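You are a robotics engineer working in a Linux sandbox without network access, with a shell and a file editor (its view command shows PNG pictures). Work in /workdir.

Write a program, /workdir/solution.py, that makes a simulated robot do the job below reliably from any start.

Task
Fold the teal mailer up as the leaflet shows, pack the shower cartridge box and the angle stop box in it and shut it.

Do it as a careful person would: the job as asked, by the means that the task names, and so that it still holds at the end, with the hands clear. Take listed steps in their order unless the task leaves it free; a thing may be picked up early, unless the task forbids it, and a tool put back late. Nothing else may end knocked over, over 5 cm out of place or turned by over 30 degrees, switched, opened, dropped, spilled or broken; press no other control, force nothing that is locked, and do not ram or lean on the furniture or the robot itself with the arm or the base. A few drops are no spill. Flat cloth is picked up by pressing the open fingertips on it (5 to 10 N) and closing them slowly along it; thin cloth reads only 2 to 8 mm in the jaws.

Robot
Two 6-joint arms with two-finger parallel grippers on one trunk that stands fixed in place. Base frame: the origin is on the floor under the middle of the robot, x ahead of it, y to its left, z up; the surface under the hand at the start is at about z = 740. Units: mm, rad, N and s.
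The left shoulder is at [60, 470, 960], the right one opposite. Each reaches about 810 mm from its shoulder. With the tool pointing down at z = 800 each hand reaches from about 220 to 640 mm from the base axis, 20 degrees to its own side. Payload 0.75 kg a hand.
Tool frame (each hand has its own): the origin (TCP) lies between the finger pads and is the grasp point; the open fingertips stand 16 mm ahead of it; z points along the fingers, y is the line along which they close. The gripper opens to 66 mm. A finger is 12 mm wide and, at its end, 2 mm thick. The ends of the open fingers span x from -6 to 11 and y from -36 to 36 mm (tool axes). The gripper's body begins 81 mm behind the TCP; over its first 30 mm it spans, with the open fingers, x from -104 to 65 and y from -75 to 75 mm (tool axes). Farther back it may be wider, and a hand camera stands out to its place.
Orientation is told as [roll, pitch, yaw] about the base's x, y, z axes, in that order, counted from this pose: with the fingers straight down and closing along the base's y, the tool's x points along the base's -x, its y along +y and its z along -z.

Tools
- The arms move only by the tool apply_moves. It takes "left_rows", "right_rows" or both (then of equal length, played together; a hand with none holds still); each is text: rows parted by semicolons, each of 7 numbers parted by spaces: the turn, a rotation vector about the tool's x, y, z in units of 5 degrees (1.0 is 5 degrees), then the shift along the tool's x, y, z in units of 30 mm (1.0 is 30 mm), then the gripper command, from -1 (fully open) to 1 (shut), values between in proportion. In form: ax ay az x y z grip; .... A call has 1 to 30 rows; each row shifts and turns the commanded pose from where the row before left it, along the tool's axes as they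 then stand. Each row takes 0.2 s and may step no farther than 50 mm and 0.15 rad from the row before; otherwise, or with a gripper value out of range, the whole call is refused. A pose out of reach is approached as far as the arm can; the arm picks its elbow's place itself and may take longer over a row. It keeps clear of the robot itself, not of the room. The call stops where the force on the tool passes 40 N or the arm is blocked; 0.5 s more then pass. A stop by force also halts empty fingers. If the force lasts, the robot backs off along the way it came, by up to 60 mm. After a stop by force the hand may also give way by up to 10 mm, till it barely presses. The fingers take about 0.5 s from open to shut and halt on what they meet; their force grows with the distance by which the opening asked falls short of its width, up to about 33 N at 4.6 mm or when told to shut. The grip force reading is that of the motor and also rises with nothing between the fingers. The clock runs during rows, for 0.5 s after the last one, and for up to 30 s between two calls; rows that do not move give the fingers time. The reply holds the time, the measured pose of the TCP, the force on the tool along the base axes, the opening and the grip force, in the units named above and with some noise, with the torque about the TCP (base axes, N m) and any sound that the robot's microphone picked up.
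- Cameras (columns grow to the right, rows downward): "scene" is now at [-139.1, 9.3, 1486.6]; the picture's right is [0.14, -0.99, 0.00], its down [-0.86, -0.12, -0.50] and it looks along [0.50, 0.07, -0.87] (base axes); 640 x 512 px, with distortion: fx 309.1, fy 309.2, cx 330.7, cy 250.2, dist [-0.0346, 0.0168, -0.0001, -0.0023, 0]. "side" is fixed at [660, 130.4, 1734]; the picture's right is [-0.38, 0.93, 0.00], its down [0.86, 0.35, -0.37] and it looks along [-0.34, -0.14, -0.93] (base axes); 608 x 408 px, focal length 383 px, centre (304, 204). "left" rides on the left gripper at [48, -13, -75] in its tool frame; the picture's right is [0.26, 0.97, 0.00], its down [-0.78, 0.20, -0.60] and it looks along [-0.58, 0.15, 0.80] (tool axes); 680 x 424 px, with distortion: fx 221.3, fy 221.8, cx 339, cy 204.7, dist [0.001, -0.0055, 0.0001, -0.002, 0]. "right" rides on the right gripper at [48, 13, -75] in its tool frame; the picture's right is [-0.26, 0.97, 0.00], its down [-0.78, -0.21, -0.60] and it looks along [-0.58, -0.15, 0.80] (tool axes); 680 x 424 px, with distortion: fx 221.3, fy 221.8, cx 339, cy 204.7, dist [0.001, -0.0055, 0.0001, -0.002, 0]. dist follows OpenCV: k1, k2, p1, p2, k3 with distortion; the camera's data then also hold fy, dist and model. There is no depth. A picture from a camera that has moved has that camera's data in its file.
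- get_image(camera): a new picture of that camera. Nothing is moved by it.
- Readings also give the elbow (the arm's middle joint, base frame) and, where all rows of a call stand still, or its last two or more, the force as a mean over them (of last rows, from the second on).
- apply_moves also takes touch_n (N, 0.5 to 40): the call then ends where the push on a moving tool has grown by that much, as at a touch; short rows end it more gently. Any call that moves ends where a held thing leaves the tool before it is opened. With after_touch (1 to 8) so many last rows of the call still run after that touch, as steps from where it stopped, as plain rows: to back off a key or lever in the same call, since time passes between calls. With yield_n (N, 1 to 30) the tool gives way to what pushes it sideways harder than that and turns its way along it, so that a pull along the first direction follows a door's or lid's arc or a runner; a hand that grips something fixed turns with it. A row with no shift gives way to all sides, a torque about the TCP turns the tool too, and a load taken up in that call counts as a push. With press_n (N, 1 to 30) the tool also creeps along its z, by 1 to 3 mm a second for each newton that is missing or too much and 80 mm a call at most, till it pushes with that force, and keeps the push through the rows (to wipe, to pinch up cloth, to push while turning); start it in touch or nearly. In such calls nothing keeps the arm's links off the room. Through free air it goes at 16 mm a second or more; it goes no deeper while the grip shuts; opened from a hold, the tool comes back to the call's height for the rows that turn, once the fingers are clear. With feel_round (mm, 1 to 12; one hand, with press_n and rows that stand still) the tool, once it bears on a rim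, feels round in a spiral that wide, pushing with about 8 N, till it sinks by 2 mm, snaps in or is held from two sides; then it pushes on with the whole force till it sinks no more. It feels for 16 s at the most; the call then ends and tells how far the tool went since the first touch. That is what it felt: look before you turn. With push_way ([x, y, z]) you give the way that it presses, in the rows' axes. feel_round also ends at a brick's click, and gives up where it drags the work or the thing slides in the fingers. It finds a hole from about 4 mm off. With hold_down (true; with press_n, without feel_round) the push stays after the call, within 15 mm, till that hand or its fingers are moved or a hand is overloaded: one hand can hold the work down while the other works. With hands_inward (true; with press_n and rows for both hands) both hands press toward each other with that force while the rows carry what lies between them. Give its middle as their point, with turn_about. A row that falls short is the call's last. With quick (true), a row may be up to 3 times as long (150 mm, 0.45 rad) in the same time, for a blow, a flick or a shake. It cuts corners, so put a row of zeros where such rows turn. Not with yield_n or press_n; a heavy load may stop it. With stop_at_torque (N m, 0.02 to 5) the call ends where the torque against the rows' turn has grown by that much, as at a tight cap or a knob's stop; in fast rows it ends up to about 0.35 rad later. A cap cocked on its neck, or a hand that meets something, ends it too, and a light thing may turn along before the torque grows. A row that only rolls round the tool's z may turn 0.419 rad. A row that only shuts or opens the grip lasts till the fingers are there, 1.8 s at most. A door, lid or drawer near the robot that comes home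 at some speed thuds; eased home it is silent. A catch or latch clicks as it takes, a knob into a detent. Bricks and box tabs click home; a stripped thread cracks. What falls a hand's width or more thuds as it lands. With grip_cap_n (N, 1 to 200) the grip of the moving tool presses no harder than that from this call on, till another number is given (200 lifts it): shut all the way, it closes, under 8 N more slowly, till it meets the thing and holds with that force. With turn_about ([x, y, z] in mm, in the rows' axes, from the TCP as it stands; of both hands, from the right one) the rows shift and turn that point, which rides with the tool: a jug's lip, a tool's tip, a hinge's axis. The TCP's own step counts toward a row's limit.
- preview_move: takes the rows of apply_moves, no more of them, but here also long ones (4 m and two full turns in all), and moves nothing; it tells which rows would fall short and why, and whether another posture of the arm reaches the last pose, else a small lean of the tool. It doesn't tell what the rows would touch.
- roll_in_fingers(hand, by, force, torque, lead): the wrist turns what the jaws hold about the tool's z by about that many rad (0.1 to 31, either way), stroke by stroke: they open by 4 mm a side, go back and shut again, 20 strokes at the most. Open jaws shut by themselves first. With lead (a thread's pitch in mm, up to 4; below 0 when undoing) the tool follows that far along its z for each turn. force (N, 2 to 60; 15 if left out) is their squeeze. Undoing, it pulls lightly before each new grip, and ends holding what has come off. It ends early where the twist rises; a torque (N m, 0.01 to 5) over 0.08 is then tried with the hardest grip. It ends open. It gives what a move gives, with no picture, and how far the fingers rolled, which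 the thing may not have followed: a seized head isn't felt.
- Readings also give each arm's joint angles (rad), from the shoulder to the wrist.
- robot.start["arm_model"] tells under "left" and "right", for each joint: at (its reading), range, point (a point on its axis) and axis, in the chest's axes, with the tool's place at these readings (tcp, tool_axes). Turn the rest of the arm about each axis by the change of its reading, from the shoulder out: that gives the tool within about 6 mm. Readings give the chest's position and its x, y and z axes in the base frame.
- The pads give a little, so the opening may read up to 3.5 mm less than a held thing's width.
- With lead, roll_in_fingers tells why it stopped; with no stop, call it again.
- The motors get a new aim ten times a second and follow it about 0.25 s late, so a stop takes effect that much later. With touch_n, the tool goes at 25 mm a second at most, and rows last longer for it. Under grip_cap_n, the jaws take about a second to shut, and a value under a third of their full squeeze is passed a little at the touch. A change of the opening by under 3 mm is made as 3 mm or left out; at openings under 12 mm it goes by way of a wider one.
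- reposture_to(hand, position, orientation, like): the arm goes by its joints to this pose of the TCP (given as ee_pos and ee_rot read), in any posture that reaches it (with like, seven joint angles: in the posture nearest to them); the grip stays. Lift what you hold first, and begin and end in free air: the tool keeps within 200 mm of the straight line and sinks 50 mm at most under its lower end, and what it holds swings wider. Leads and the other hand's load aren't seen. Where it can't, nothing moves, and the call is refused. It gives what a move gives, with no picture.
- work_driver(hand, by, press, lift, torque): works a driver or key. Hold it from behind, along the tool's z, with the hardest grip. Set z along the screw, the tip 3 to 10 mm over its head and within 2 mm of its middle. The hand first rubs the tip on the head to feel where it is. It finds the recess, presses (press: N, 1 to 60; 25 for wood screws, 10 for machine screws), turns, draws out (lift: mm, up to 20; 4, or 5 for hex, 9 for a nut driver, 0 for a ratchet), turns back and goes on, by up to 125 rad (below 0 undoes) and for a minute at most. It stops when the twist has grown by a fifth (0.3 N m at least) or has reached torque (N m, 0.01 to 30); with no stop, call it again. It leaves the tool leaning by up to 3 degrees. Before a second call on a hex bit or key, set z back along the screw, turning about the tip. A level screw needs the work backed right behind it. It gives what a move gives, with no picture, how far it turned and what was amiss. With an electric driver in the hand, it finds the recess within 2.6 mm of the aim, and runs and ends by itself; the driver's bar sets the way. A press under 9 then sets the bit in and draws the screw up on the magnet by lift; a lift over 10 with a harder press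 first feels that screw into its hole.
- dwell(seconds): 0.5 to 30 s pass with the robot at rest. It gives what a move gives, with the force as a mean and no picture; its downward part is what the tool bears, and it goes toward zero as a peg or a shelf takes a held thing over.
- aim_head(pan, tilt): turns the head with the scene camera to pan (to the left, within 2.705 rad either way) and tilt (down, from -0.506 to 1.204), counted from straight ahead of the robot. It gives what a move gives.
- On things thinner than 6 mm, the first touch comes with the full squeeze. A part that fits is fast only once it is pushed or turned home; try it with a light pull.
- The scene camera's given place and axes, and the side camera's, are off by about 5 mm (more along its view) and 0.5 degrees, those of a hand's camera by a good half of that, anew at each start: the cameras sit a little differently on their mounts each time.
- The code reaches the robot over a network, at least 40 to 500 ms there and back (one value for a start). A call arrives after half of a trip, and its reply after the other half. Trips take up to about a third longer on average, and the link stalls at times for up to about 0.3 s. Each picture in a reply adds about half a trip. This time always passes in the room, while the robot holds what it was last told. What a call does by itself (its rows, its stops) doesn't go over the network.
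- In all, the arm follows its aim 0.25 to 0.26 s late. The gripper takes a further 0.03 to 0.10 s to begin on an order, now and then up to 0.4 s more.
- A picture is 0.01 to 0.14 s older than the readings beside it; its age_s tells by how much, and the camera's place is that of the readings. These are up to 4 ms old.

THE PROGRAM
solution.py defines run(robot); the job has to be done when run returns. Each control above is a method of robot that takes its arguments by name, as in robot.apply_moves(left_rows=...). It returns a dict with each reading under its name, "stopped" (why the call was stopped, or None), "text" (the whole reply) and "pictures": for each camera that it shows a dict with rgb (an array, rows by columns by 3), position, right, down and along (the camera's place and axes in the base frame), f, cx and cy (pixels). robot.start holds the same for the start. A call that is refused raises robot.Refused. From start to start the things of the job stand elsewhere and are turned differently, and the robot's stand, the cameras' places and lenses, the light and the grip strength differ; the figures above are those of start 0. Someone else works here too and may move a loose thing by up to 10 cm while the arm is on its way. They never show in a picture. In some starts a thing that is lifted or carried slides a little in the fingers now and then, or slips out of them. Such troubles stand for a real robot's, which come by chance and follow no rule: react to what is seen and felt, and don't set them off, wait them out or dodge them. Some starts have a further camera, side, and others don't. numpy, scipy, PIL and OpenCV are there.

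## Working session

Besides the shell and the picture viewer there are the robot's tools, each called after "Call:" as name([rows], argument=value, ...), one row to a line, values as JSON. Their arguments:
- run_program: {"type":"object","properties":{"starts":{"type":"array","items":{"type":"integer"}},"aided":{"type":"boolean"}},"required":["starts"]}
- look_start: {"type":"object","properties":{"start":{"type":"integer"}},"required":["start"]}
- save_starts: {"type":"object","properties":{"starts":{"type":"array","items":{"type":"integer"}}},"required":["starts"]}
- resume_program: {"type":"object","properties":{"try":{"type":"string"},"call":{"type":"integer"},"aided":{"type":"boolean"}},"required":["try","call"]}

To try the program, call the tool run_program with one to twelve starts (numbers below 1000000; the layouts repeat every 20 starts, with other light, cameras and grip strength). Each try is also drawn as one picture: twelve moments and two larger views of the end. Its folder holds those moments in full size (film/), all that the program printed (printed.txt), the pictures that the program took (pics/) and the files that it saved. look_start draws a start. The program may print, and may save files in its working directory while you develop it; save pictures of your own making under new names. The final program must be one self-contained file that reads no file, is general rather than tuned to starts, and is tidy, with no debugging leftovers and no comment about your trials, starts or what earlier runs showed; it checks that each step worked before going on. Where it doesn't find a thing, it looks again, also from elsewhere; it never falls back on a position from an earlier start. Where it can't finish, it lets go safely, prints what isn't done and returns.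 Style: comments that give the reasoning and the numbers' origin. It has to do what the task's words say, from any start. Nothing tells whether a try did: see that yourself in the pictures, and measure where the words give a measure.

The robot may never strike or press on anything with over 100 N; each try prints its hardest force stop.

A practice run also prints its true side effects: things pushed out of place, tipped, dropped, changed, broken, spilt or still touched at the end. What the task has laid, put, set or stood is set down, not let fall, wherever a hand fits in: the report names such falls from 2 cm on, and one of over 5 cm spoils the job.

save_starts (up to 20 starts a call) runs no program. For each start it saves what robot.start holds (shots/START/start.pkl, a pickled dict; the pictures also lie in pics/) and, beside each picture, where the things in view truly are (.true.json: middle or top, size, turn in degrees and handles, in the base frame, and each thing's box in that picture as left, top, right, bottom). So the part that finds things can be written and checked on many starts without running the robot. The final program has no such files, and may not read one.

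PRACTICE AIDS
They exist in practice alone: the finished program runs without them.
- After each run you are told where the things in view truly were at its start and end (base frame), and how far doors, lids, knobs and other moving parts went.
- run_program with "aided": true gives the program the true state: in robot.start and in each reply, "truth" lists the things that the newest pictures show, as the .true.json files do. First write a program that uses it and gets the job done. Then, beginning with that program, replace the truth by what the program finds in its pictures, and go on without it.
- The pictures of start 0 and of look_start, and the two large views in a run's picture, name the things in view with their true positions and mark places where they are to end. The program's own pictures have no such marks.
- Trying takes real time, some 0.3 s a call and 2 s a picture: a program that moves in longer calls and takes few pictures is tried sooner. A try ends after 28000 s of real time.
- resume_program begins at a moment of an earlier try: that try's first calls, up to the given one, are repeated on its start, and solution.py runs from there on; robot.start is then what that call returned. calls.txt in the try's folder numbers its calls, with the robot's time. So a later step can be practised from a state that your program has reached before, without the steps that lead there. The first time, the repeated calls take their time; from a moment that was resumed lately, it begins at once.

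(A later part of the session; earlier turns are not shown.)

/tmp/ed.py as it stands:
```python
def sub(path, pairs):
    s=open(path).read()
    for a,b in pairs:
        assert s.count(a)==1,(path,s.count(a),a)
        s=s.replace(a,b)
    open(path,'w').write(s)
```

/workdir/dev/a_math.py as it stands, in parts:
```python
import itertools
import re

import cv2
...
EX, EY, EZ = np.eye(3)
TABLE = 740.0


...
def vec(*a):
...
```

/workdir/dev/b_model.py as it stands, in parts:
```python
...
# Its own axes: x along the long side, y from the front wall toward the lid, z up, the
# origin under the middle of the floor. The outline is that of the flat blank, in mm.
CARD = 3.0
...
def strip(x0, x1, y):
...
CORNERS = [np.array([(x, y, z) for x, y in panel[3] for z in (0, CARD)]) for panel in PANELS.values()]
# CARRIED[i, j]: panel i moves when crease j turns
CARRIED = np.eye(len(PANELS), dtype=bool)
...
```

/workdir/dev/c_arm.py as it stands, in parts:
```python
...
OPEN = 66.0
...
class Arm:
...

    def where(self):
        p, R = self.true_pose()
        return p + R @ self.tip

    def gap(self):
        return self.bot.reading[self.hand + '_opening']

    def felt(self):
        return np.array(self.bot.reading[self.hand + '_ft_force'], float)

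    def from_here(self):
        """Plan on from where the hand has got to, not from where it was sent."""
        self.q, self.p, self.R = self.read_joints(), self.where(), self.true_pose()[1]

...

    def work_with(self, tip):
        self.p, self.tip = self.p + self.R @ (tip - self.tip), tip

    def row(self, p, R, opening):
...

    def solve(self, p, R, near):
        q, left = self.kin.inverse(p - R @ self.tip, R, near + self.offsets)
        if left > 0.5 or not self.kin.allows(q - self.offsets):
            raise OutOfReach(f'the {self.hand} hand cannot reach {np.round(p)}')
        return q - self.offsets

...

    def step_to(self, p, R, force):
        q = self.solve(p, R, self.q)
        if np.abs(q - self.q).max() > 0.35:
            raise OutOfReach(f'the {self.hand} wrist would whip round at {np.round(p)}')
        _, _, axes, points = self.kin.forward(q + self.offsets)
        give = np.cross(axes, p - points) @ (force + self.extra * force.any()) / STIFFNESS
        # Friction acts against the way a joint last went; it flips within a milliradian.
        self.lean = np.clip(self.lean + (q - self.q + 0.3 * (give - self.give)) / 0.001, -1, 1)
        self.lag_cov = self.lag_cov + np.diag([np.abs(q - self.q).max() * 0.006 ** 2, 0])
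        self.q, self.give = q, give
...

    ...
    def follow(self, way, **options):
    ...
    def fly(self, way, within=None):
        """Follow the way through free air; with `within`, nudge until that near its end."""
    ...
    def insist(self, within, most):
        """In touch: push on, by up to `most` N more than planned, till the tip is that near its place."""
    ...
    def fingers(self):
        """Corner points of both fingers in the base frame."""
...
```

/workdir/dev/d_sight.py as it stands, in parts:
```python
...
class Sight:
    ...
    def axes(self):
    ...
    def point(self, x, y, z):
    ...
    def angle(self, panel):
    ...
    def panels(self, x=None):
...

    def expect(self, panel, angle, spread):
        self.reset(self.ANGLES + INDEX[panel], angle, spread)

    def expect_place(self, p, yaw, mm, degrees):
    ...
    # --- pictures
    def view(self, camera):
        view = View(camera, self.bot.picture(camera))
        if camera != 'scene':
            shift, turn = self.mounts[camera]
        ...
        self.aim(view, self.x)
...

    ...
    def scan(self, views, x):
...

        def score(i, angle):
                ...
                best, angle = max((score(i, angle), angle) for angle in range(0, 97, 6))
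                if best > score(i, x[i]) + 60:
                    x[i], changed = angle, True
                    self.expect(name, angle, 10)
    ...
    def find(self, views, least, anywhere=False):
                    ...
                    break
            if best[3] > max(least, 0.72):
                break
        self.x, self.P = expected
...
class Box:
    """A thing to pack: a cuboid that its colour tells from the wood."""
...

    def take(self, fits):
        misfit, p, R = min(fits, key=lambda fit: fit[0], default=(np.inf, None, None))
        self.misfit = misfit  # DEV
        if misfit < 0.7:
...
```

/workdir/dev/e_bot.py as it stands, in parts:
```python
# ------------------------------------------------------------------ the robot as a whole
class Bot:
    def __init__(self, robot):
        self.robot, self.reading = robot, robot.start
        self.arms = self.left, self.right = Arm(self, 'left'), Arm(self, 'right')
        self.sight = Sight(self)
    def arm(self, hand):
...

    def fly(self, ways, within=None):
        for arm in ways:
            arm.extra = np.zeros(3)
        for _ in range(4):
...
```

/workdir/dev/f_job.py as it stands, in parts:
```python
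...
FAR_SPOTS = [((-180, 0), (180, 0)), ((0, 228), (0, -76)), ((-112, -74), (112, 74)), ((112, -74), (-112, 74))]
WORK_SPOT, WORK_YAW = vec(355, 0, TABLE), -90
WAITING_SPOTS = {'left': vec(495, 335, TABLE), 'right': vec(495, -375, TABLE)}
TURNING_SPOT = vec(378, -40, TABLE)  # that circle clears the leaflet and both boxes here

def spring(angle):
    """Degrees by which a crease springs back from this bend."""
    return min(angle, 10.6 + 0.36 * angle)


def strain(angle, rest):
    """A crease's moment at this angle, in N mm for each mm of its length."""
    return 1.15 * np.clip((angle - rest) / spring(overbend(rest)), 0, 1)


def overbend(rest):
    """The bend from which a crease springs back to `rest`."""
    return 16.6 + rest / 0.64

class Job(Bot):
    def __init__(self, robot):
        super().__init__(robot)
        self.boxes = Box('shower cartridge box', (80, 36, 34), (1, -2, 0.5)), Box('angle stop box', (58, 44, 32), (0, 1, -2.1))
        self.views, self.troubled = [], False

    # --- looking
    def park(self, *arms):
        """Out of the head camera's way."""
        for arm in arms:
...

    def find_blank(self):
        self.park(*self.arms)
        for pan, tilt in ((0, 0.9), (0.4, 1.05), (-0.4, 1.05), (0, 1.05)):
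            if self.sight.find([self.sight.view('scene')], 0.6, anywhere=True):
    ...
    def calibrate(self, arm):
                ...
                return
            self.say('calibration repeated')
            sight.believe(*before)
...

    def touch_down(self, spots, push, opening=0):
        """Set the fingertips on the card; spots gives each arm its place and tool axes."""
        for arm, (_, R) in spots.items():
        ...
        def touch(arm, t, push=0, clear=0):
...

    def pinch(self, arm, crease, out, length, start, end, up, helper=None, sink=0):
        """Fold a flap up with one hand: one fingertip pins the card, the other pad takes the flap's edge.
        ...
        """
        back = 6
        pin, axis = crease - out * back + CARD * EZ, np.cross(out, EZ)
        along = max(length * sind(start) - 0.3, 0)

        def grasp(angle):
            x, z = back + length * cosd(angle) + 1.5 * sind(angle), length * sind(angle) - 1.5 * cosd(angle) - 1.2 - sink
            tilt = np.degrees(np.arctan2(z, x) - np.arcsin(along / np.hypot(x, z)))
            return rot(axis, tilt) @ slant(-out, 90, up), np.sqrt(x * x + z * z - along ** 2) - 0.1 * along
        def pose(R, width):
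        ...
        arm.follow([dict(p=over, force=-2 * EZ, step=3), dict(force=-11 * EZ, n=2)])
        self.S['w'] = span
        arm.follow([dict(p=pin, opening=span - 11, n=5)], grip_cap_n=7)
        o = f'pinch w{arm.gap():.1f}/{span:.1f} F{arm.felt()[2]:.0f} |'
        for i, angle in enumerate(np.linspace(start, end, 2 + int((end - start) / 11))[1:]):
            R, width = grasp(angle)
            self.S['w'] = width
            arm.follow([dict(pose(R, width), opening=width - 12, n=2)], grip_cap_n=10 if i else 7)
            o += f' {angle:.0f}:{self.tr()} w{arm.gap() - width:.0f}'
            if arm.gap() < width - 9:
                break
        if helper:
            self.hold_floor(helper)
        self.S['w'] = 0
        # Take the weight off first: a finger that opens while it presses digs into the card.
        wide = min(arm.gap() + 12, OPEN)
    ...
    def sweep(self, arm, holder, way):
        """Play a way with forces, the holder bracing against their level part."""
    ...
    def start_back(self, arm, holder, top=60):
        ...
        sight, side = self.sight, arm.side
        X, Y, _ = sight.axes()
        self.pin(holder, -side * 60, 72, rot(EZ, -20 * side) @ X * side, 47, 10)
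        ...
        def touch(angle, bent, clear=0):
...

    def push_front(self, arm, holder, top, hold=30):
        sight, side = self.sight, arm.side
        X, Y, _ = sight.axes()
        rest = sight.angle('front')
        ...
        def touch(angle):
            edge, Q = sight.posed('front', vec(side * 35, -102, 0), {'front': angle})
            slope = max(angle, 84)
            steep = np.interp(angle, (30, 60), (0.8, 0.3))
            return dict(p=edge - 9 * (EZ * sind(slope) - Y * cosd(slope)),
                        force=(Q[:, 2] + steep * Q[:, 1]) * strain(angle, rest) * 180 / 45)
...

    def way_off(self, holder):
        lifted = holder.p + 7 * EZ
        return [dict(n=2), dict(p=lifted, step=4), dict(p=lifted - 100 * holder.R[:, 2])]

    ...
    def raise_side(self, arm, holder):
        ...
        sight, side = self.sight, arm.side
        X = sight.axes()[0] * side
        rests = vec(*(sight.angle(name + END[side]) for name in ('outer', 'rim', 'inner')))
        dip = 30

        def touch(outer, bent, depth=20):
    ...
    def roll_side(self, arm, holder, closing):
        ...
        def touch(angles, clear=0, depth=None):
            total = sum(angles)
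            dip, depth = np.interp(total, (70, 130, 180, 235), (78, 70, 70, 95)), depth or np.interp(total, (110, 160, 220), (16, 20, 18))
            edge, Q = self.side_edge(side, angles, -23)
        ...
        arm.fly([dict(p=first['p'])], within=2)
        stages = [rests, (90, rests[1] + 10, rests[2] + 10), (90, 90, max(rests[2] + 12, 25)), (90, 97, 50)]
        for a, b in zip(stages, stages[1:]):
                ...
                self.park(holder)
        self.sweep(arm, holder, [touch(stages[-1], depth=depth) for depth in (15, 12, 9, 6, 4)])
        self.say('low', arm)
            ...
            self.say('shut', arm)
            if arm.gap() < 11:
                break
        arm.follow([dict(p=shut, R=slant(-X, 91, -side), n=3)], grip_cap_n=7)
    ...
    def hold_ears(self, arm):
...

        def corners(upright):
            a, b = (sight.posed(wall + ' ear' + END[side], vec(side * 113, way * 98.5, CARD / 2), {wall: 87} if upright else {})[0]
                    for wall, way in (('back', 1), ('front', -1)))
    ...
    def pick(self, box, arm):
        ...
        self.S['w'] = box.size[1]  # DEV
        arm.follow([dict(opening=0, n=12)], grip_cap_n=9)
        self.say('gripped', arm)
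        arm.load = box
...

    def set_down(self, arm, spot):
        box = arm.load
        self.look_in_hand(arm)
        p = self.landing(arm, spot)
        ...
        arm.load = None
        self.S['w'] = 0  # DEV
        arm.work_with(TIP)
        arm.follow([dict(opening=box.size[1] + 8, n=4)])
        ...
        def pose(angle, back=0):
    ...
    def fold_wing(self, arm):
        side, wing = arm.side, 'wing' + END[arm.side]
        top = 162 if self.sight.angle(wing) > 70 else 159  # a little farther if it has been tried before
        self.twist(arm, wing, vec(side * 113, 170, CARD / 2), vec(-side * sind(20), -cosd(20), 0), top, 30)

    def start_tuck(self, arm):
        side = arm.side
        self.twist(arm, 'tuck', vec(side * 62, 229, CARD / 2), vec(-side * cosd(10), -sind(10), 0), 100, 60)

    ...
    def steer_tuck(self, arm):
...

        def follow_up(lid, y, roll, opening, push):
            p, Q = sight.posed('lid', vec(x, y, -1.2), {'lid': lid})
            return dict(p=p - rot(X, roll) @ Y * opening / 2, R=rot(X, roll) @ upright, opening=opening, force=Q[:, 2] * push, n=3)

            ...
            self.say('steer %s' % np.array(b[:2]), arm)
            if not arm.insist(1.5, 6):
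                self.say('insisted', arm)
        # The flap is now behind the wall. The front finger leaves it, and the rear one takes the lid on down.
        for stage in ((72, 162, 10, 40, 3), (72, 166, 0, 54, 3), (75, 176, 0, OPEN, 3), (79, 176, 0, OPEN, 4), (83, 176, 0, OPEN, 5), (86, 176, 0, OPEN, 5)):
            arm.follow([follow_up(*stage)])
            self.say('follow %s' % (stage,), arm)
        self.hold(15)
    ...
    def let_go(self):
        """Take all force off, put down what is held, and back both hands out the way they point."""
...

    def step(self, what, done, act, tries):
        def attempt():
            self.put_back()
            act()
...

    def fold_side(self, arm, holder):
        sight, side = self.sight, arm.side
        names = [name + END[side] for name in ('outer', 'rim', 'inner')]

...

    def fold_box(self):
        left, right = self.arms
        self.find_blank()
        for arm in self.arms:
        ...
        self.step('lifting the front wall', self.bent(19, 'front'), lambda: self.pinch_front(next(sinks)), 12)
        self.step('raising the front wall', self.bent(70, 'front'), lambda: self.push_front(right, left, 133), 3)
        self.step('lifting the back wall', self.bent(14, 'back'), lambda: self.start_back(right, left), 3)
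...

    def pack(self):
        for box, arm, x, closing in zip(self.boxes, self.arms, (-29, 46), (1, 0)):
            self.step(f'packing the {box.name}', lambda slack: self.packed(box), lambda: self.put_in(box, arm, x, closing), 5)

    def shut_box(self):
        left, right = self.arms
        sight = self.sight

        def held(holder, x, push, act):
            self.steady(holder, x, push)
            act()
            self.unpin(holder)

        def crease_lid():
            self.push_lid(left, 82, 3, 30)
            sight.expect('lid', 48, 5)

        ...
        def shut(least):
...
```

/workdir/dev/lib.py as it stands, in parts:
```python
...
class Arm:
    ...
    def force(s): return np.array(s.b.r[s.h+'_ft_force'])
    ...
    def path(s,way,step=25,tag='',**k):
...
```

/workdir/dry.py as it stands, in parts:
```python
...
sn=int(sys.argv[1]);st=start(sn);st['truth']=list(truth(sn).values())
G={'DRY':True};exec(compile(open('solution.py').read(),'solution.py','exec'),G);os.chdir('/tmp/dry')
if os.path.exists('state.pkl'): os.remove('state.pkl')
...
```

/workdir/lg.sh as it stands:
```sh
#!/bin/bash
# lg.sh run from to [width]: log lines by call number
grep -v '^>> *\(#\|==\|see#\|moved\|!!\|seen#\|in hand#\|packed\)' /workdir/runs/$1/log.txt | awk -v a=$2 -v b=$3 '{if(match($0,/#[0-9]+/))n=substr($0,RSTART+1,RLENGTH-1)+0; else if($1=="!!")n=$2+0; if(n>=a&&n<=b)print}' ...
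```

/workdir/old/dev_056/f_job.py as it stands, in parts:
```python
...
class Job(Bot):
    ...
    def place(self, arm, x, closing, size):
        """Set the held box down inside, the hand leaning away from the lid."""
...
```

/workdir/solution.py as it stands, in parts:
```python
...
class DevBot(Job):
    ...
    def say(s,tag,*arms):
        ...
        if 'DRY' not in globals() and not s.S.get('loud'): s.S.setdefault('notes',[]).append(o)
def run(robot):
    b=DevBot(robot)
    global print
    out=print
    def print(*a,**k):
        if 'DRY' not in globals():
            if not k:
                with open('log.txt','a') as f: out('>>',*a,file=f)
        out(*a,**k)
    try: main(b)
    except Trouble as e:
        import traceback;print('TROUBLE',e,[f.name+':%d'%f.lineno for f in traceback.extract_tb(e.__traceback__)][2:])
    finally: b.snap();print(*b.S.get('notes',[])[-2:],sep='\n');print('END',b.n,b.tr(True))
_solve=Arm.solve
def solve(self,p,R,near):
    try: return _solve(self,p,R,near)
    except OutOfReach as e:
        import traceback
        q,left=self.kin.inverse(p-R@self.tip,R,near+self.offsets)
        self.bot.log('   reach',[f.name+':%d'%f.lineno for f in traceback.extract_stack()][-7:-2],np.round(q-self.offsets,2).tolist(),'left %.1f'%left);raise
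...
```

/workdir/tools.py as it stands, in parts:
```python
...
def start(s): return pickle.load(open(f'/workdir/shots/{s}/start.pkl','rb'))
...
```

```bash
cd /workdir && ./lg.sh 060_start311 574 640 190 | cut -c1-190
```

```text
#577 steady r[93.8 -11.3 52.5] e[1. -0.3 -1.5] F[1 0 26] ir=85 rr=94 fer=90 ber=90
#581 steady r[89.7 -12.5 53.9] e[-1. -1.5 -0.1] F[-2 0 26] ir=84 rr=95 fer=89 ber=89
#587 steer [53.8 61.3] l[23.3 -31. 97.2] e[-2.4 0.6 -3.7] F[7 3 0] w59.0 lid=55 tuck=62
#590 insisted l[23.2 -32. 98.1] e[-2.5 -0.4 -2.9] F[4 1 1] w59.0 tuck=61
#591 steer [52 80] l[23.1 -23.2 93.7] e[-2.6 0.4 -2.7] F[1 -2 3] w59.0 back=90 lid=57 tuck=75
#594 insisted l[24.6 -22.6 97.] e[-1.1 1. 0.6] F[1 0 -3] w59.0 tuck=71
#595 steer [52 100] l[25.5 -17.6 91.5] e[-0.2 0.2 0.7] F[5 2 1] w54.4 back=89 lid=59 tuck=92
#596 steer [53 117] l[25.6 -15.5 86.5] e[-0.1 -1.5 -0.1] F[5 0 0] w44.6 back=88 lid=61 tuck=110
#598 steer [60 117] l[25.9 -17.1 78.9] e[0.2 1.2 1.4] F[3 -1 2] w41.8 or=89 lid=66 tuck=114 M=(360 -7 741 y-90 t0)
#600 steer [66 116] l[26. -20.2 72.2] e[0.3 0.6 1.7] F[1 -2 3] w41.8 lid=72 tuck=112 M=(361 -8 741 y-90 t0)
#603 steer [71 115] l[26.2 -20.9 66.4] e[0.5 1.5 1.3] F[2 -4 3] w41.8 lid=75
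!! 605 apply_moves stopped in row 3 (left hand): the held thing left the tool; the comman 
#606 follow (72, 162, 10, 40, 3) l[25.9 -31.2 67.8] e[-0.1 -7.8 -2.6] F[-5 -3 2] w38.5 back=91 lid=77 tuck=99
#607 follow (72, 166, 0, 54, 3) l[27. -44.6 72.2] e[1. -10.1 -2.9] F[-5 -2 2] w54.7 
#608 follow (75, 176, 0, 66.0, 3) l[25.2 -60.4 70.4] e[-0.8 -9.2 -4.2] F[6 5 -1] lid=80 tuck=98
#609 follow (79, 176, 0, 66.0, 4) l[25.5 -62.2 67.2] e[-0.5 -9.6 -2.5] F[0 1 2] lid=82 tuck=96
#610 follow (83, 176, 0, 66.0, 5) l[25.2 -63.5 60.1] e[-0.8 -9.9 -4.7] F[1 3 4] lid=87 tuck=92
#611 follow (86, 176, 0, 66.0, 5) l[23.9 -65.2 55.4] e[-2.1 -11.1 -5.5] F[0 1 4] lid=90 tuck=89
#613 off front=89 lid=92 tuck=88
 see#618 slr 351 0.78 d(-3.1 1.8 0.6) lid=87/92 tuck=91/88
== #618 tucking the lid in: front=89 back=91 lid=92 tuck=88 (361 -8 742 y-90 t0)
#623 lid 88 l[-3.9 -32.1 55.7] e[0.1 -0.6 -3.4] F[-2 -1 2] 
#624 lid 89 l[-3.4 -31.9 54.1] e[0.6 -0.2 -3.2] F[-1 0 2] 
#625 lid 90 l[-3.3 -32.1 52.6] e[0.7 -0.4 -3.2] F[-3 -1 3] M=(361 -8 741 y-90 t0)
#626 lid 91 l[-3.2 -32.1 52.4] e[0.8 -0.4 -1.8] F[-4 -1 7] 
#629 insisted l[-4.1 -31.2 52.8] e[-0.1 0.6 -1.4] F[5 4 -2] M=(361 -8 742 y-90 t0)
#632 off 
 see#636 slr 312 0.69 d(-2.0 2.0 -0.0) tuck=91/88
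== #636 pressing the lid home: (361 -8 742 y-90 t0)
 reach ['main:1972', 'drag_box:1064', 'play:1906', 'play:844', 'plan:317'] [0.69, 0.52, 2.41, 2.46, 0.79, -3.0] left 0.0
>> TROUBLE the left hand cannot reach [304. 129. 770.] ['drag_box:1064', 'play:1906', 'play:844', 'plan:317', 'step_to:325', 'solve:1959', 'solve:300']
>> END 638 ir=84 rr=95 or=90 fer=89 ber=89 bel=89 wr=91 rl=95 il=84 ol=90 front=89 wl=91 fel=89 back=91 lid=92 tuck=88 M=(361 -8 742 y-90 t0)
```

```bash
cd /workdir && python3 - <<'E'
import sys;sys.path.insert(0,'/tmp')
from ed import sub
sub('dev/a_math.py',[("import itertools\nimport re\n",'''"""Fold the teal mailer as its leaflet shows, pack the two boxes in it and shut it.

The mailer is modelled as seventeen hinged panels. A Kalman filter fits that model to the
teal edges in the pictures and, along the way, learns the arms' encoder errors, which puts
the fingertips within about a millimetre of the card. The arms are soft, so they press by
being sent beyond what they touch. Card springs back, so each crease is bent past its goal
and held there. Every step is checked in new pictures and repeated if it did not work.

Units: mm, N, s, and degrees except for joint angles (rad).
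"""
import itertools
import re
'''),
('TABLE = 740.0\n','TABLE = 740.0  # height of the worktop, as given\n')])
sub('dev/b_model.py',[("The outline is that of the flat blank, in mm.","The outline is the flat blank's, measured in pictures."),
("# CARRIED[i, j]","# CARRIED[i, j]")])
sub('dev/c_arm.py',[
("    def from_here(self):","    def from_here(self):"),
('''    def felt(self):
        return np.array(self.bot.reading[self.hand + '_ft_force'], float)

''','''    def felt(self):  # DEV
        return np.array(self.bot.reading[self.hand + '_ft_force'], float)  # DEV
  # DEV
'''),
("    def gap(self):\n","    def gap(self):\n"),
("    def step_to(self, p, R, force):\n","    def step_to(self, p, R, force):\n        \"\"\"The commands that take the working point to this nearby pose, pressing with this force.\"\"\"\n"),
("    def solve(self, p, R, near):\n","    def solve(self, p, R, near):\n        \"\"\"The joint readings at which the working point truly has this pose.\"\"\"\n"),
("    def work_with(self, tip):\n","    def work_with(self, tip):\n        \"\"\"Make this point of the tool the working point.\"\"\"\n"),
("    def where(self):\n","    def where(self):\n        \"\"\"Where the working point has got to.\"\"\"\n"),
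])
sub('dev/e_bot.py',[("class Bot:\n","class Bot:\n    \"\"\"Both arms, the cameras, and the calls to the robot.\"\"\"\n\n"),
("    def fly(self, ways, within=None):\n","    def fly(self, ways, within=None):\n        \"\"\"Play ways through free air, with no force; these moves also teach the joints' friction.\"\"\"\n")])
sub('dev/d_sight.py',[
("    def view(self, camera):\n","    def view(self, camera):\n        \"\"\"A new picture, with the robot's own parts masked out.\"\"\"\n"),
("    def expect(self, panel, angle, spread):\n","    def expect(self, panel, angle, spread):\n        \"\"\"What a step should have done to a crease: the guess from which the next pictures are fitted.\"\"\"\n"),
("            if best[3] > max(least, 0.72):\n","            if best[3] > max(least, 0.72):  # a right fit explains some 70 to 95 % of the edges\n"),
("                if best > score(i, x[i]) + 60:\n","                if best > score(i, x[i]) + 60:  # px: more than a rim of blur could account for\n"),
("    def take(self, fits):\n","    def take(self, fits):\n        \"\"\"Believe the best of these fits if its outline is off by less than the blur.\"\"\"\n"),
])
sub('dev/f_job.py',[
("WORK_SPOT, WORK_YAW = vec(355, 0, TABLE), -90\n","# Here, with the front wall toward the robot, both arms reach every flap clear of the deck and the leaflet.\nWORK_SPOT, WORK_YAW = vec(355, 0, TABLE), -90\n# Beside the lanes in which the hands come in from the sides.\n"),
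("# that circle clears the leaflet and both boxes here","# the turning blank clears the leaflet and both boxes here"),
('''    """Degrees by which a crease springs back from this bend."""
''','''    """Degrees by which a crease springs back from this bend.

    This card is elastic up to 17 degrees; held for half a minute, it keeps 0.64 of any bend beyond.
    """
'''),
('''    """A crease's moment at this angle, in N mm for each mm of its length."""
''','''    """A crease's moment at this angle, in N mm for each mm of its length.

    It levels off at 1.15: the front wall, 180 mm long, takes 4 N at its edge, 50 mm out.
    Forces below are this moment times the crease's length over the finger's lever.
    """
'''),
("class Job(Bot):\n","""class Job(Bot):
    \"\"\"The steps of the job. Places on the card are given in the flat blank's own axes.

    `arm` does the work; `holder` keeps the light mailer down meanwhile, with 10 to 22 N, which
    is several times any push and well under the 40 N at which a call stops. Long strokes are played
    in parts, since the pause between two calls lets the soft arm catch up.
    \"\"\"

"""),
("        self.boxes = Box('shower cartridge box', (80, 36, 34), (1, -2, 0.5)), Box('angle stop box', (58, 44, 32), (0, 1, -2.1))\n",
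 "        self.boxes = (Box('shower cartridge box', (80, 36, 34), (1, -2, 0.5)),  # red\n                      Box('angle stop box', (58, 44, 32), (0, 1, -2.1)))  # yellow\n"),
("    def find_blank(self):\n","    def find_blank(self):\n        \"\"\"Find the flat blank with the head camera, turning the head if need be.\"\"\"\n"),
("    def touch_down(self, spots, push, opening=0):\n","    # --- holding and moving the mailer\n    def touch_down(self, spots, push, opening=0):\n"),
("    def pinch(self, arm, crease,","    # --- the walls\n    def pinch(self, arm, crease,"),
("        back = 6\n","        back = 6  # from the crease to the pinning fingertip; the jaws then span 57 of their 66 mm\n"),
("        def grasp(angle):\n","        def grasp(angle):\n            \"\"\"Tool axes and opening that keep the edge on the pad.\"\"\"\n"),
("        self.S['w'] = span\n","        self.S['w'] = span  # DEV\n        # A light grip: squeezed edge to edge, card buckles.\n"),
("F{arm.felt()[2]:.0f} |'\n","F{arm.felt()[2]:.0f} |'  # DEV\n"),
("            self.S['w'] = width\n","            self.S['w'] = width  # DEV\n"),
("w{arm.gap() - width:.0f}'\n","w{arm.gap() - width:.0f}'  # DEV\n"),
("            if arm.gap() < width - 9:\n","            if arm.gap() < width - 9:  # the edge has slipped off the pad\n"),
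("        self.S['w'] = 0\n        # Take","        self.S['w'] = 0  # DEV\n        # Take"),
("    def push_front(self, arm, holder, top, hold=30):\n","    def push_front(self, arm, holder, top, hold=30):\n        \"\"\"Push the half-raised front wall over to `top` with the pad of one open finger.\"\"\"\n"),
("            slope = max(angle, 84)\n            steep = np.interp(angle, (30, 60), (0.8, 0.3))\n","            # The edge rides 9 mm up the upright pad, whose friction also pushes along the wall.\n            slope = max(angle, 84)\n            steep = np.interp(angle, (30, 60), (0.8, 0.3))\n"),
("    def way_off(self, holder):\n","    def way_off(self, holder):\n        \"\"\"Unload, lift a little, and back out along the fingers, under any flap that hangs over them.\"\"\"\n"),
("        dip = 30\n","        dip = 30  # as flat as the gripper's body allows over the table\n"),
("            total = sum(angles)\n","            # The finger steepens as the flap comes over, so that only its tip bears on the card.\n            total = sum(angles)\n"),
("        stages = [rests, (90, rests[1] + 10,","        # Outer wall, rim, inner wall: the rim must fold before the inner wall does, or it stays standing.\n        stages = [rests, (90, rests[1] + 10,"),
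("        self.sweep(arm, holder, [touch(stages[-1], depth=depth)","        # The tab now rubs on the floor. Squeezed low down, the walls close; pressed down, the tab finds its slot.\n        self.sweep(arm, holder, [touch(stages[-1], depth=depth)"),
("            if arm.gap() < 11:\n","            if arm.gap() < 11:  # outer wall, ear and inner wall together are 10 mm thick\n"),
("        def corners(upright):\n","        # Under some 82 degrees the ears' corners keep the rim from folding; over 91 the walls chafe on it.\n        def corners(upright):\n"),
("        arm.follow([dict(opening=0, n=12)], grip_cap_n=9)\n","        arm.follow([dict(opening=0, n=12)], grip_cap_n=9)  # enough for the weight, too little to dent a carton\n"),
("    def set_down(self, arm, spot):\n","    def set_down(self, arm, spot):\n        \"\"\"Lower the held box until it stands on this spot, and only then open.\"\"\"\n"),
("        top = 162 if self.sight.angle(wing) > 70 else 159  # a little farther if it has been tried before\n",
 "        # A wing must rest square or beyond to pass inside the rim; a second bend goes a little farther.\n        top = 162 if self.sight.angle(wing) > 70 else 159\n"),
("    def start_tuck(self, arm):\n","    def start_tuck(self, arm):\n        \"\"\"Crease the tuck flap halfway only: its spring against the front wall is what keeps the lid shut.\"\"\"\n"),
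("        def follow_up(lid, y, roll, opening, push):\n","        def follow_up(lid, y, roll, opening, push):\n            \"\"\"The rear fingertip on the lid at y, the hand rolled forward by `roll`.\"\"\"\n"),
("            if not arm.insist(1.5, 6):\n                self.say('insisted', arm)\n","            arm.insist(1.5, 6)\n            self.say('insisted', arm)\n"),
("        for stage in ((72, 162, 10, 40, 3), (72, 166, 0, 54, 3), (75, 176, 0, OPEN, 3), (79, 176, 0, OPEN, 4), (83, 176, 0, OPEN, 5), (86, 176, 0, OPEN, 5)):\n",
 "        for stage in ((72, 162, 10, 40, 3), (72, 166, 0, 54, 3), (75, 176, 0, OPEN, 3),\n                      (79, 176, 0, OPEN, 4), (83, 176, 0, OPEN, 5), (86, 176, 0, OPEN, 5)):\n"),
("            try:\n                act()\n","            print(what)\n            try:\n                act()\n"),
("    def step(self, what, done, act, tries):\n","    def step(self, what, done, act, tries):\n        \"\"\"Like repeat, for work that needs the mailer in its place.\"\"\"\n"),
("    def fold_side(self, arm, holder):\n","    def fold_side(self, arm, holder):\n        \"\"\"Steps 4 and 5 of the leaflet for one side: the outer wall up, the inner wall over the ears and into its slot.\"\"\"\n"),
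("    def fold_box(self):\n","    def fold_box(self):\n        \"\"\"Steps 1 to 5 of the leaflet.\"\"\"\n"),
("        self.step('raising the front wall',","        # 133 degrees leave a wall at about 78; any farther, its flat ears would run into the side flaps.\n        self.step('raising the front wall',"),
("    def pack(self):\n","    def pack(self):\n        \"\"\"The long box lies lengthwise on the left, the short one across on the right, with room for the fingers.\"\"\"\n"),
("    def shut_box(self):\n","    def shut_box(self):\n        \"\"\"Steps 6 and 7 of the leaflet.\"\"\"\n"),
("        def held(holder, x, push, act):\n","        def held(holder, x, push, act):\n            \"\"\"x: 85 is the rim's inner edge; 90.4, its middle, leaves the wing room to come down.\"\"\"\n"),
("        def crease_lid():\n","        def crease_lid():\n            \"\"\"Leave the lid half shut, where one hand can span both it and the flap.\"\"\"\n"),
])
open('dev/g_run.py','w').write('''

def run(robot):
    job = Job(robot)
    stages = [('the mailer is not folded up', job.fold_box), ('the boxes are not both packed', job.pack),
              ('the mailer is not shut', job.shut_box)]
    try:
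        while stages:
            stages[0][1]()
            stages.pop(0)
        print('Done: the mailer is folded, packed and shut.')
    except (Trouble, robot.Refused, np.linalg.LinAlgError) as trouble:
        print(f'Stopped: {trouble}. Not done: ' + '; '.join(missing for missing, _ in stages) + '.')
        job.let_go()
    try:
        job.park(*job.arms)
    except Trouble as trouble:
        print(f'The hands stay where they are: {trouble}')
''')
E
cat > final.py <<'E'
import glob,re
s=''.join(open(f).read().rstrip('\n')+'\n\n\n' for f in sorted(glob.glob('/workdir/dev/[a-g]_*.py')))
L=[l for l in s.split('\n') if '# DEV' not in l and not l.strip().startswith('self.say(')]
s=re.sub(r'\n{4,}','\n\n\n','\n'.join(L)).rstrip('\n')+'\n'
open('/workdir/solution.py','w').write(s)
E
python3 final.py && python3 -m py_compile solution.py && wc -l solution.py && grep -nE 'say|\.S\[|self\.tr\(|note\(|debug|DEV|felt|truth' solution.py; python3 -m pyflakes solution.py 2>&1 | head; awk 'length>140' solution.py | wc -l; awk 'length>150{print NR": "length}' solution.py
```

```text
1878 solution.py
python3.13: No module named pyflakes
7
```

```bash
cd /workdir && cat > dryfinal.sh <<'E'
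#!/bin/bash
cd /workdir; cat solution.py - > /tmp/final_dry.py <<'PY'
_init=Job.__init__
def init(s,robot): _init(s,robot);robot.bot=s;s.T={t['name']:t for t in robot.start['truth']};s.S={}
Job.__init__=init;Job.check_grip=lambda s,a:None
PY
for r in "$@"; do FILE=/tmp/final_dry.py python3 dry.py $r -v 2>&1 | grep -v CLOSE | uniq -c | awk '{$1=$1;printf "%s; ",$0}'; echo; done
E
chmod +x dryfinal.sh; sed -i "s#open('solution.py').read()#open(os.environ.get('FILE','solution.py')).read()#" dry.py; ./dryfinal.sh 5 | cut -c1-1500; python3 - <<'E'
import ast,re
s=open('/workdir/solution.py').read();t=ast.parse(s)
for n in ast.walk(t):
    if isinstance(n,ast.FunctionDef):
        if len(re.findall(r'\b%s\b'%n.name,s))<2: print('unused def',n.name)
        st={x.id for x in ast.walk(n) if isinstance(x,ast.Name) and isinstance(x.ctx,ast.Store)}|{a.arg for a in n.args.args}
        ld={x.id for x in ast.walk(n) if isinstance(x,ast.Name) and isinstance(x.ctx,ast.Load)}
        if st-ld-{'_','self'}: print(n.name,st-ld-{'_','self'})
for n in t.body:
    if isinstance(n,ast.Assign):
        for x in ast.walk(n.targets[0]):
            if isinstance(x,ast.Name) and len(re.findall(r'\b%s\b'%x.id,s))<2: print('unused',x.id)
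    if isinstance(n,ast.ClassDef) and len(re.findall(r'\b%s\b'%n.name,s))<2: print('unused',n.name)
E
```

```text
1 putting the shower cartridge box aside; 1 putting the angle stop box aside; 1 placing the blank; 2 lifting the front wall; 1 raising the front wall; 1 lifting the back wall; 1 raising the back wall; 1 folding the right ears in; 1 folding the left ears in; 1 lifting the edge of the right side; 1 raising the right outer wall; 1 rolling the right inner wall in; 1 lifting the edge of the left side; 1 raising the left outer wall; 1 rolling the left inner wall in; 1 packing the shower cartridge box; 1 packing the angle stop box; 1 folding the right wing; 1 folding the left wing; 3 tucking the lid in; 1 pressing the lid home; 1 Done: the mailer is folded, packed and shut.; 1 dry ok []; 
start_back {'Y'}
push_back {'Y'}
push_ears {'Y'}
hold_ears {'X'}
```

```bash
cd /workdir && python3 - <<'E'
import re
s=open('dev/f_job.py').read()
for fn,new in(('start_back','X = sight.axes()[0]'),('push_back','X = sight.axes()[0]'),('push_ears','X = sight.axes()[0]'),('hold_ears','Y = sight.axes()[1]')):
    i=s.index('def '+fn);j=s.index('X, Y, _ = sight.axes()',i);s=s[:j]+new+s[j+len('X, Y, _ = sight.axes()'):]
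open('dev/f_job.py','w').write(s)
E
python3 final.py && ./dryfinal.sh 9 | cut -c1-900 | tail -c 300; cp solution.py old/final_061.py; cp -r dev old/dev_061
```

```text
ft side; 1 raising the left outer wall; 1 rolling the left inner wall in; 1 packing the shower cartridge box; 1 packing the angle stop box; 1 folding the right wing; 1 folding the left wing; 3 tucking the lid in; 1 pressing the lid home; 1 Done: the mailer is folded, packed and shut.; 1 dry ok []; 
```

Call:
run_program(starts=[1001,1002,1004,1005,1009,1010,1012,1013,1014,1015,1017,1019], aided=false)

```text
start 1001: the program ran to its end; ended at 1779 s after 705 calls; force stops 0; side effects: none; picture: runs/061_start1001/film.png
truly, at the start (base frame, mm): teal mailer middle [416.0, -28.0, 741.0], turned -24.0 degrees; shower cartridge box middle [460.0, 250.0, 757.0], turned -22.0 degrees; teal mailer inside top [417.0, -24.0, 743.0], turned -24.0 degrees; angle stop box middle [311.0, -308.0, 756.0], turned 32.0 degrees; teal mailer front wall middle [385.0, -98.0, 741.0], turned to 0.0 degrees (shut 90.0, open 0.0); teal mailer right front ear middle [488.0, -142.0, 741.0], turned to -0.0 degrees (shut 90.0, open 0.0); teal mailer left back ear middle [343.0, 86.0, 741.0], turned to 0.0 degrees (shut 90.0, open 0.0); teal mailer left lid wing middle [385.0, 153.0, 741.0], turned to 0.0 degrees (shut 90.0, open 0.0); teal mailer left front ear middle [283.0, -52.0, 741.0], turned to -0.0 degrees (shut 90.0, open 0.0); teal mailer left wall top middle [280.0, 31.0, 741.0], turned to -0.0 degrees (shut 90.0, open 0.0); teal mailer left outer wall middle [307.0, 20.0, 741.0], turned to -0.0 degrees (shut 90.0, open 0.0); teal mailer left inner wall middle [254.0, 42.0, 741.0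], turned to -0.0 degrees (shut 90.0, open 0.0); teal mailer right outer wall middle [525.0, -76.0, 741.0], turned to -0.0 degrees (shut 90.0, open 0.0); teal mailer back wall middle [447.0, 43.0, 741.0], turned to -0.0 degrees (shut 90.0, open 0.0); teal mailer lid middle [477.0, 112.0, 741.0], turned to -0.0 degrees (shut 90.0, open 0.0); teal mailer right wall top middle [551.0, -87.0, 741.0], turned to -0.0 degrees (shut 90.0, open 0.0)
truly, at the end (base frame, mm): teal mailer middle [344.0, 1.0, 741.0], turned -90.0 degrees; shower cartridge box middle [348.0, 31.0, 760.0], turned -91.0 degrees; teal mailer inside top [348.0, 1.0, 743.0], turned -90.0 degrees; angle stop box middle [342.0, -46.0, 759.0], turned -177.0 degrees; turned post middle [430.0, -685.0, 805.0], turned -90.0 degrees; ball finial middle [310.0, -690.0, 762.0], turned -90.0 degrees; teal mailer right wall top middle [344.0, -89.0, 792.0], turned to 94.9 degrees (shut 90.0, open 0.0); teal mailer left wall top middle [343.0, 91.0, 792.0], turned to 93.5 degrees (shut 90.0, open 0.0); teal mailer right outer wall middle [344.0, -93.0, 767.0], turned to 89.5 degrees (shut 90.0, open 0.0); teal mailer left outer wall middle [343.0, 94.0, 767.0], turned to 89.5 degrees (shut 90.0, open 0.0); teal mailer right front ear middle [315.0, -90.0, 766.0], turned to 89.4 degrees (shut 90.0, open 0.0); teal mailer left front ear middle [314.0, 91.0, 766.0], turned to 89.4 degrees (shut 90.0, open 0.0); teal mailer left back ear middle [372.0, 91.0, 765.0], turned to 89.4 degrees (shut 90.0, open 0.0); teal mailer right inner wall middle [344.0, -86.0, 767.0], turned to 84.3 degrees (shut 90.0, open 0.0); teal mailer left inner wall middle [343.0, 87.0, 767.0], turned to 85.7 degrees (shut 90.0, open 0.0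); teal mailer right back ear middle [373.0, -89.0, 765.0], turned to 89.4 degrees (shut 90.0, open 0.0)
truly, parts that move: teal mailer front wall turns from 90 (shut) to 0 (open) degrees: 0 at the start, 0 to 136.4 on the way, 89.3 at the end; teal mailer right front ear turns from 90 (shut) to 0 (open) degrees: -0 at the start, -3.8 to 147.4 on the way, 89.4 at the end; teal mailer left back ear turns from 90 (shut) to 0 (open) degrees: 0 at the start, -1.8 to 140.6 on the way, 89.4 at the end; teal mailer left lid wing turns from 90 (shut) to 0 (open) degrees: 0 at the start, 0 to 153.6 on the way, 91.4 at the end; teal mailer left front ear turns from 90 (shut) to 0 (open) degrees: -0 at the start, -4.4 to 150 on the way, 89.4 at the end; teal mailer left wall top turns from 90 (shut) to 0 (open) degrees: -0 at the start, -0 to 98.6 on the way, 93.5 at the end; teal mailer left outer wall turns from 90 (shut) to 0 (open) degrees: -0 at the start, -0.1 to 90.5 on the way, 89.5 at the end; teal mailer left inner wall turns from 90 (shut) to 0 (open) degrees: -0 at the start, -0 to 108.9 on the way, 85.7 at the end
putting the shower cartridge box aside
putting the angle stop box aside
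placing the blank
placing the blank
placing the blank
lifting the front wall
lifting the front wall
raising the front wall
lifting the back wall
raising the back wall
folding the right ears in
folding the left ears in
lifting the edge of the right side
raising the right outer wall
rolling the right inner wall in
lifting the edge of the left side
raising the left outer wall
rolling the left inner wall in
packing the shower cartridge box
packing the angle stop box
folding the right wing
folding the left wing
tucking the lid in
putting the mailer back
putting the mailer back
putting the mailer back
putting the mailer back did not work
tucking the lid in
putting the mailer back
putting the mailer back
putting the mailer back
putting the mailer back did not work
tucking the lid in
putting the mailer back
putting the mailer back
putting the mailer back
putting the mailer back did not work
pressing the lid home
Done: the mailer is folded, packed and shut.

start 1002: the program ran to its end; ended at 1295 s after 472 calls; force stops 0; side effects: none; picture: runs/061_start1002/film.png
truly, at the start (base frame, mm): teal mailer middle [402.0, 60.0, 741.0], turned -75.0 degrees; shower cartridge box middle [311.0, 343.0, 757.0], turned -133.0 degrees; teal mailer inside top [406.0, 61.0, 743.0], turned -75.0 degrees; angle stop box middle [256.0, -370.0, 756.0], turned 118.0 degrees; teal mailer right front ear middle [357.0, -67.0, 741.0], turned to -0.0 degrees (shut 90.0, open 0.0); teal mailer right wall top middle [439.0, -83.0, 741.0], turned to -0.0 degrees (shut 90.0, open 0.0); teal mailer right outer wall middle [432.0, -55.0, 741.0], turned to -0.0 degrees (shut 90.0, open 0.0); teal mailer right inner wall middle [446.0, -110.0, 741.0], turned to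 0.0 degrees (shut 90.0, open 0.0); teal mailer left wall top middle [365.0, 203.0, 741.0], turned to -0.0 degrees (shut 90.0, open 0.0); teal mailer left inner wall middle [358.0, 231.0, 741.0], turned to 0.0 degrees (shut 90.0, open 0.0); teal mailer left outer wall middle [372.0, 175.0, 741.0], turned to -0.0 degrees (shut 90.0, open 0.0); teal mailer front wall middle [328.0, 41.0, 741.0], turned to 0.0 degrees (shut 90.0, open 0.0); teal mailer left front ear middle [301.0, 150.0, 741.0], turned to -0.0 degrees (shut 90.0, open 0.0); teal mailer left back ear middle [447.0, 188.0, 741.0], turned to 0.0 degrees (shut 90.0, open 0.0); teal mailer right back ear middle [503.0, -29.0, 741.0], turned to 0.0 degrees (shut 90.0, open 0.0); teal mailer left lid wing middle [525.0, 196.0, 741.0], turned to 0.0 degrees (shut 90.0, open 0.0)
truly, at the end (base frame, mm): teal mailer middle [355.0, -7.0, 741.0], turned -95.0 degrees; shower cartridge box middle [487.0, 334.0, 757.0], turned -180.0 degrees; teal mailer inside top [359.0, -7.0, 743.0], turned -95.0 degrees; angle stop box middle [495.0, -375.0, 756.0], turned 177.0 degrees; turned post middle [380.0, -585.0, 805.0], turned -90.0 degrees; ball finial middle [260.0, -590.0, 762.0], turned -90.0 degrees; turned post middle [340.0, -655.0, 805.0], turned -90.0 degrees; teal mailer right lid wing middle [398.0, -111.0, 843.0], turned to 1.3 degrees (shut 90.0, open 0.0); teal mailer left lid wing middle [416.0, 88.0, 843.0], turned to 0.4 degrees (shut 90.0, open 0.0); teal mailer right wall top middle [347.0, -97.0, 793.0], turned to 82.3 degrees (shut 90.0, open 0.0); teal mailer left wall top middle [363.0, 83.0, 793.0], turned to 85.5 degrees (shut 90.0, open 0.0); teal mailer right outer wall middle [347.0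, -100.0, 767.0], turned to 89.5 degrees (shut 90.0, open 0.0); teal mailer right back ear middle [376.0, -99.0, 766.0], turned to 89.4 degrees (shut 90.0, open 0.0); teal mailer right inner wall middle [347.0, -93.0, 769.0], turned to 96.9 degrees (shut 90.0, open 0.0); teal mailer right front ear middle [318.0, -94.0, 766.0], turned to 89.4 degrees (shut 90.0, open 0.0); teal mailer left front ear middle [333.0, 85.0, 766.0], turned to 89.4 degrees (shut 90.0, open 0.0)
truly, parts that move: teal mailer right front ear turns from 90 (shut) to 0 (open) degrees: -0 at the start, -2.5 to 147.7 on the way, 89.4 at the end; teal mailer right wall top turns from 90 (shut) to 0 (open) degrees: -0 at the start, -0 to 99.1 on the way, 82.3 at the end; teal mailer right outer wall turns from 90 (shut) to 0 (open) degrees: -0 at the start, -0.1 to 97.3 on the way, 89.5 at the end; teal mailer right inner wall turns from 90 (shut) to 0 (open) degrees: 0 at the start, 0 to 108.4 on the way, 96.9 at the end; teal mailer left wall top turns from 90 (shut) to 0 (open) degrees: -0 at the start, -0 to 98.6 on the way, 85.5 at the end; teal mailer left inner wall turns from 90 (shut) to 0 (open) degrees: 0 at the start, 0 to 106 on the way, 93.7 at the end; teal mailer left outer wall turns from 90 (shut) to 0 (open) degrees: -0 at the start, -0.1 to 90.5 on the way, 89.4 at the end; teal mailer front wall turns from 90 (shut) to 0 (open) degrees: 0 at the start, 0 to 135.6 on the way, 89.5 at the end
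putting the shower cartridge box aside
putting the angle stop box aside
placing the blank
placing the blank
lifting the front wall
lifting the front wall
raising the front wall
lifting the back wall
raising the back wall
folding the right ears in
folding the left ears in
lifting the edge of the right side
raising the right outer wall
rolling the right inner wall in
lifting the edge of the left side
raising the left outer wall
rolling the left inner wall in
rolling the left inner wall in
rolling the left inner wall in
rolling the left inner wall in
Stopped: rolling the left inner wall in did not work. Not done: the mailer is not folded up; the boxes are not both packed; the mailer is not shut.

start 1004: the program ran to its end; ended at 1762 s after 697 calls; force stops 0; side effects: none; picture: runs/061_start1004/film.png
truly, at the start (base frame, mm): teal mailer middle [424.0, -47.0, 741.0], turned -151.0 degrees; shower cartridge box middle [475.0, 375.0, 757.0], turned -70.0 degrees; teal mailer inside top [426.0, -51.0, 743.0], turned -151.0 degrees; angle stop box middle [242.0, -294.0, 756.0], turned -167.0 degrees; teal mailer right back ear middle [361.0, -167.0, 741.0], turned to 0.0 degrees (shut 90.0, open 0.0); teal mailer right lid wing middle [409.0, -230.0, 741.0], turned to 0.0 degrees (shut 90.0, open 0.0); teal mailer right outer wall middle [319.0, -104.0, 741.0], turned to -0.0 degrees (shut 90.0, open 0.0); teal mailer right wall top middle [294.0, -118.0, 741.0], turned to -0.0 degrees (shut 90.0, open 0.0); teal mailer back wall middle [461.0, -115.0, 741.0], turned to -0.0 degrees (shut 90.0, open 0.0); teal mailer right inner wall middle [269.0, -131.0, 741.0], turned to 0.0 degrees (shut 90.0, open 0.0); teal mailer lid middle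 [497.0, -181.0, 741.0], turned to -0.0 degrees (shut 90.0, open 0.0); teal mailer right front ear middle [289.0, -34.0, 741.0], turned to -0.0 degrees (shut 90.0, open 0.0); teal mailer tuck flap middle [531.0, -244.0, 741.0], turned to -0.0 degrees (shut 90.0, open 0.0); teal mailer front wall middle [387.0, 20.0, 741.0], turned to 0.0 degrees (shut 90.0, open 0.0); teal mailer left lid wing middle [585.0, -134.0, 741.0], turned to 0.0 degrees (shut 90.0, open 0.0); teal mailer left back ear middle [558.0, -60.0, 741.0], turned to 0.0 degrees (shut 90.0, open 0.0)
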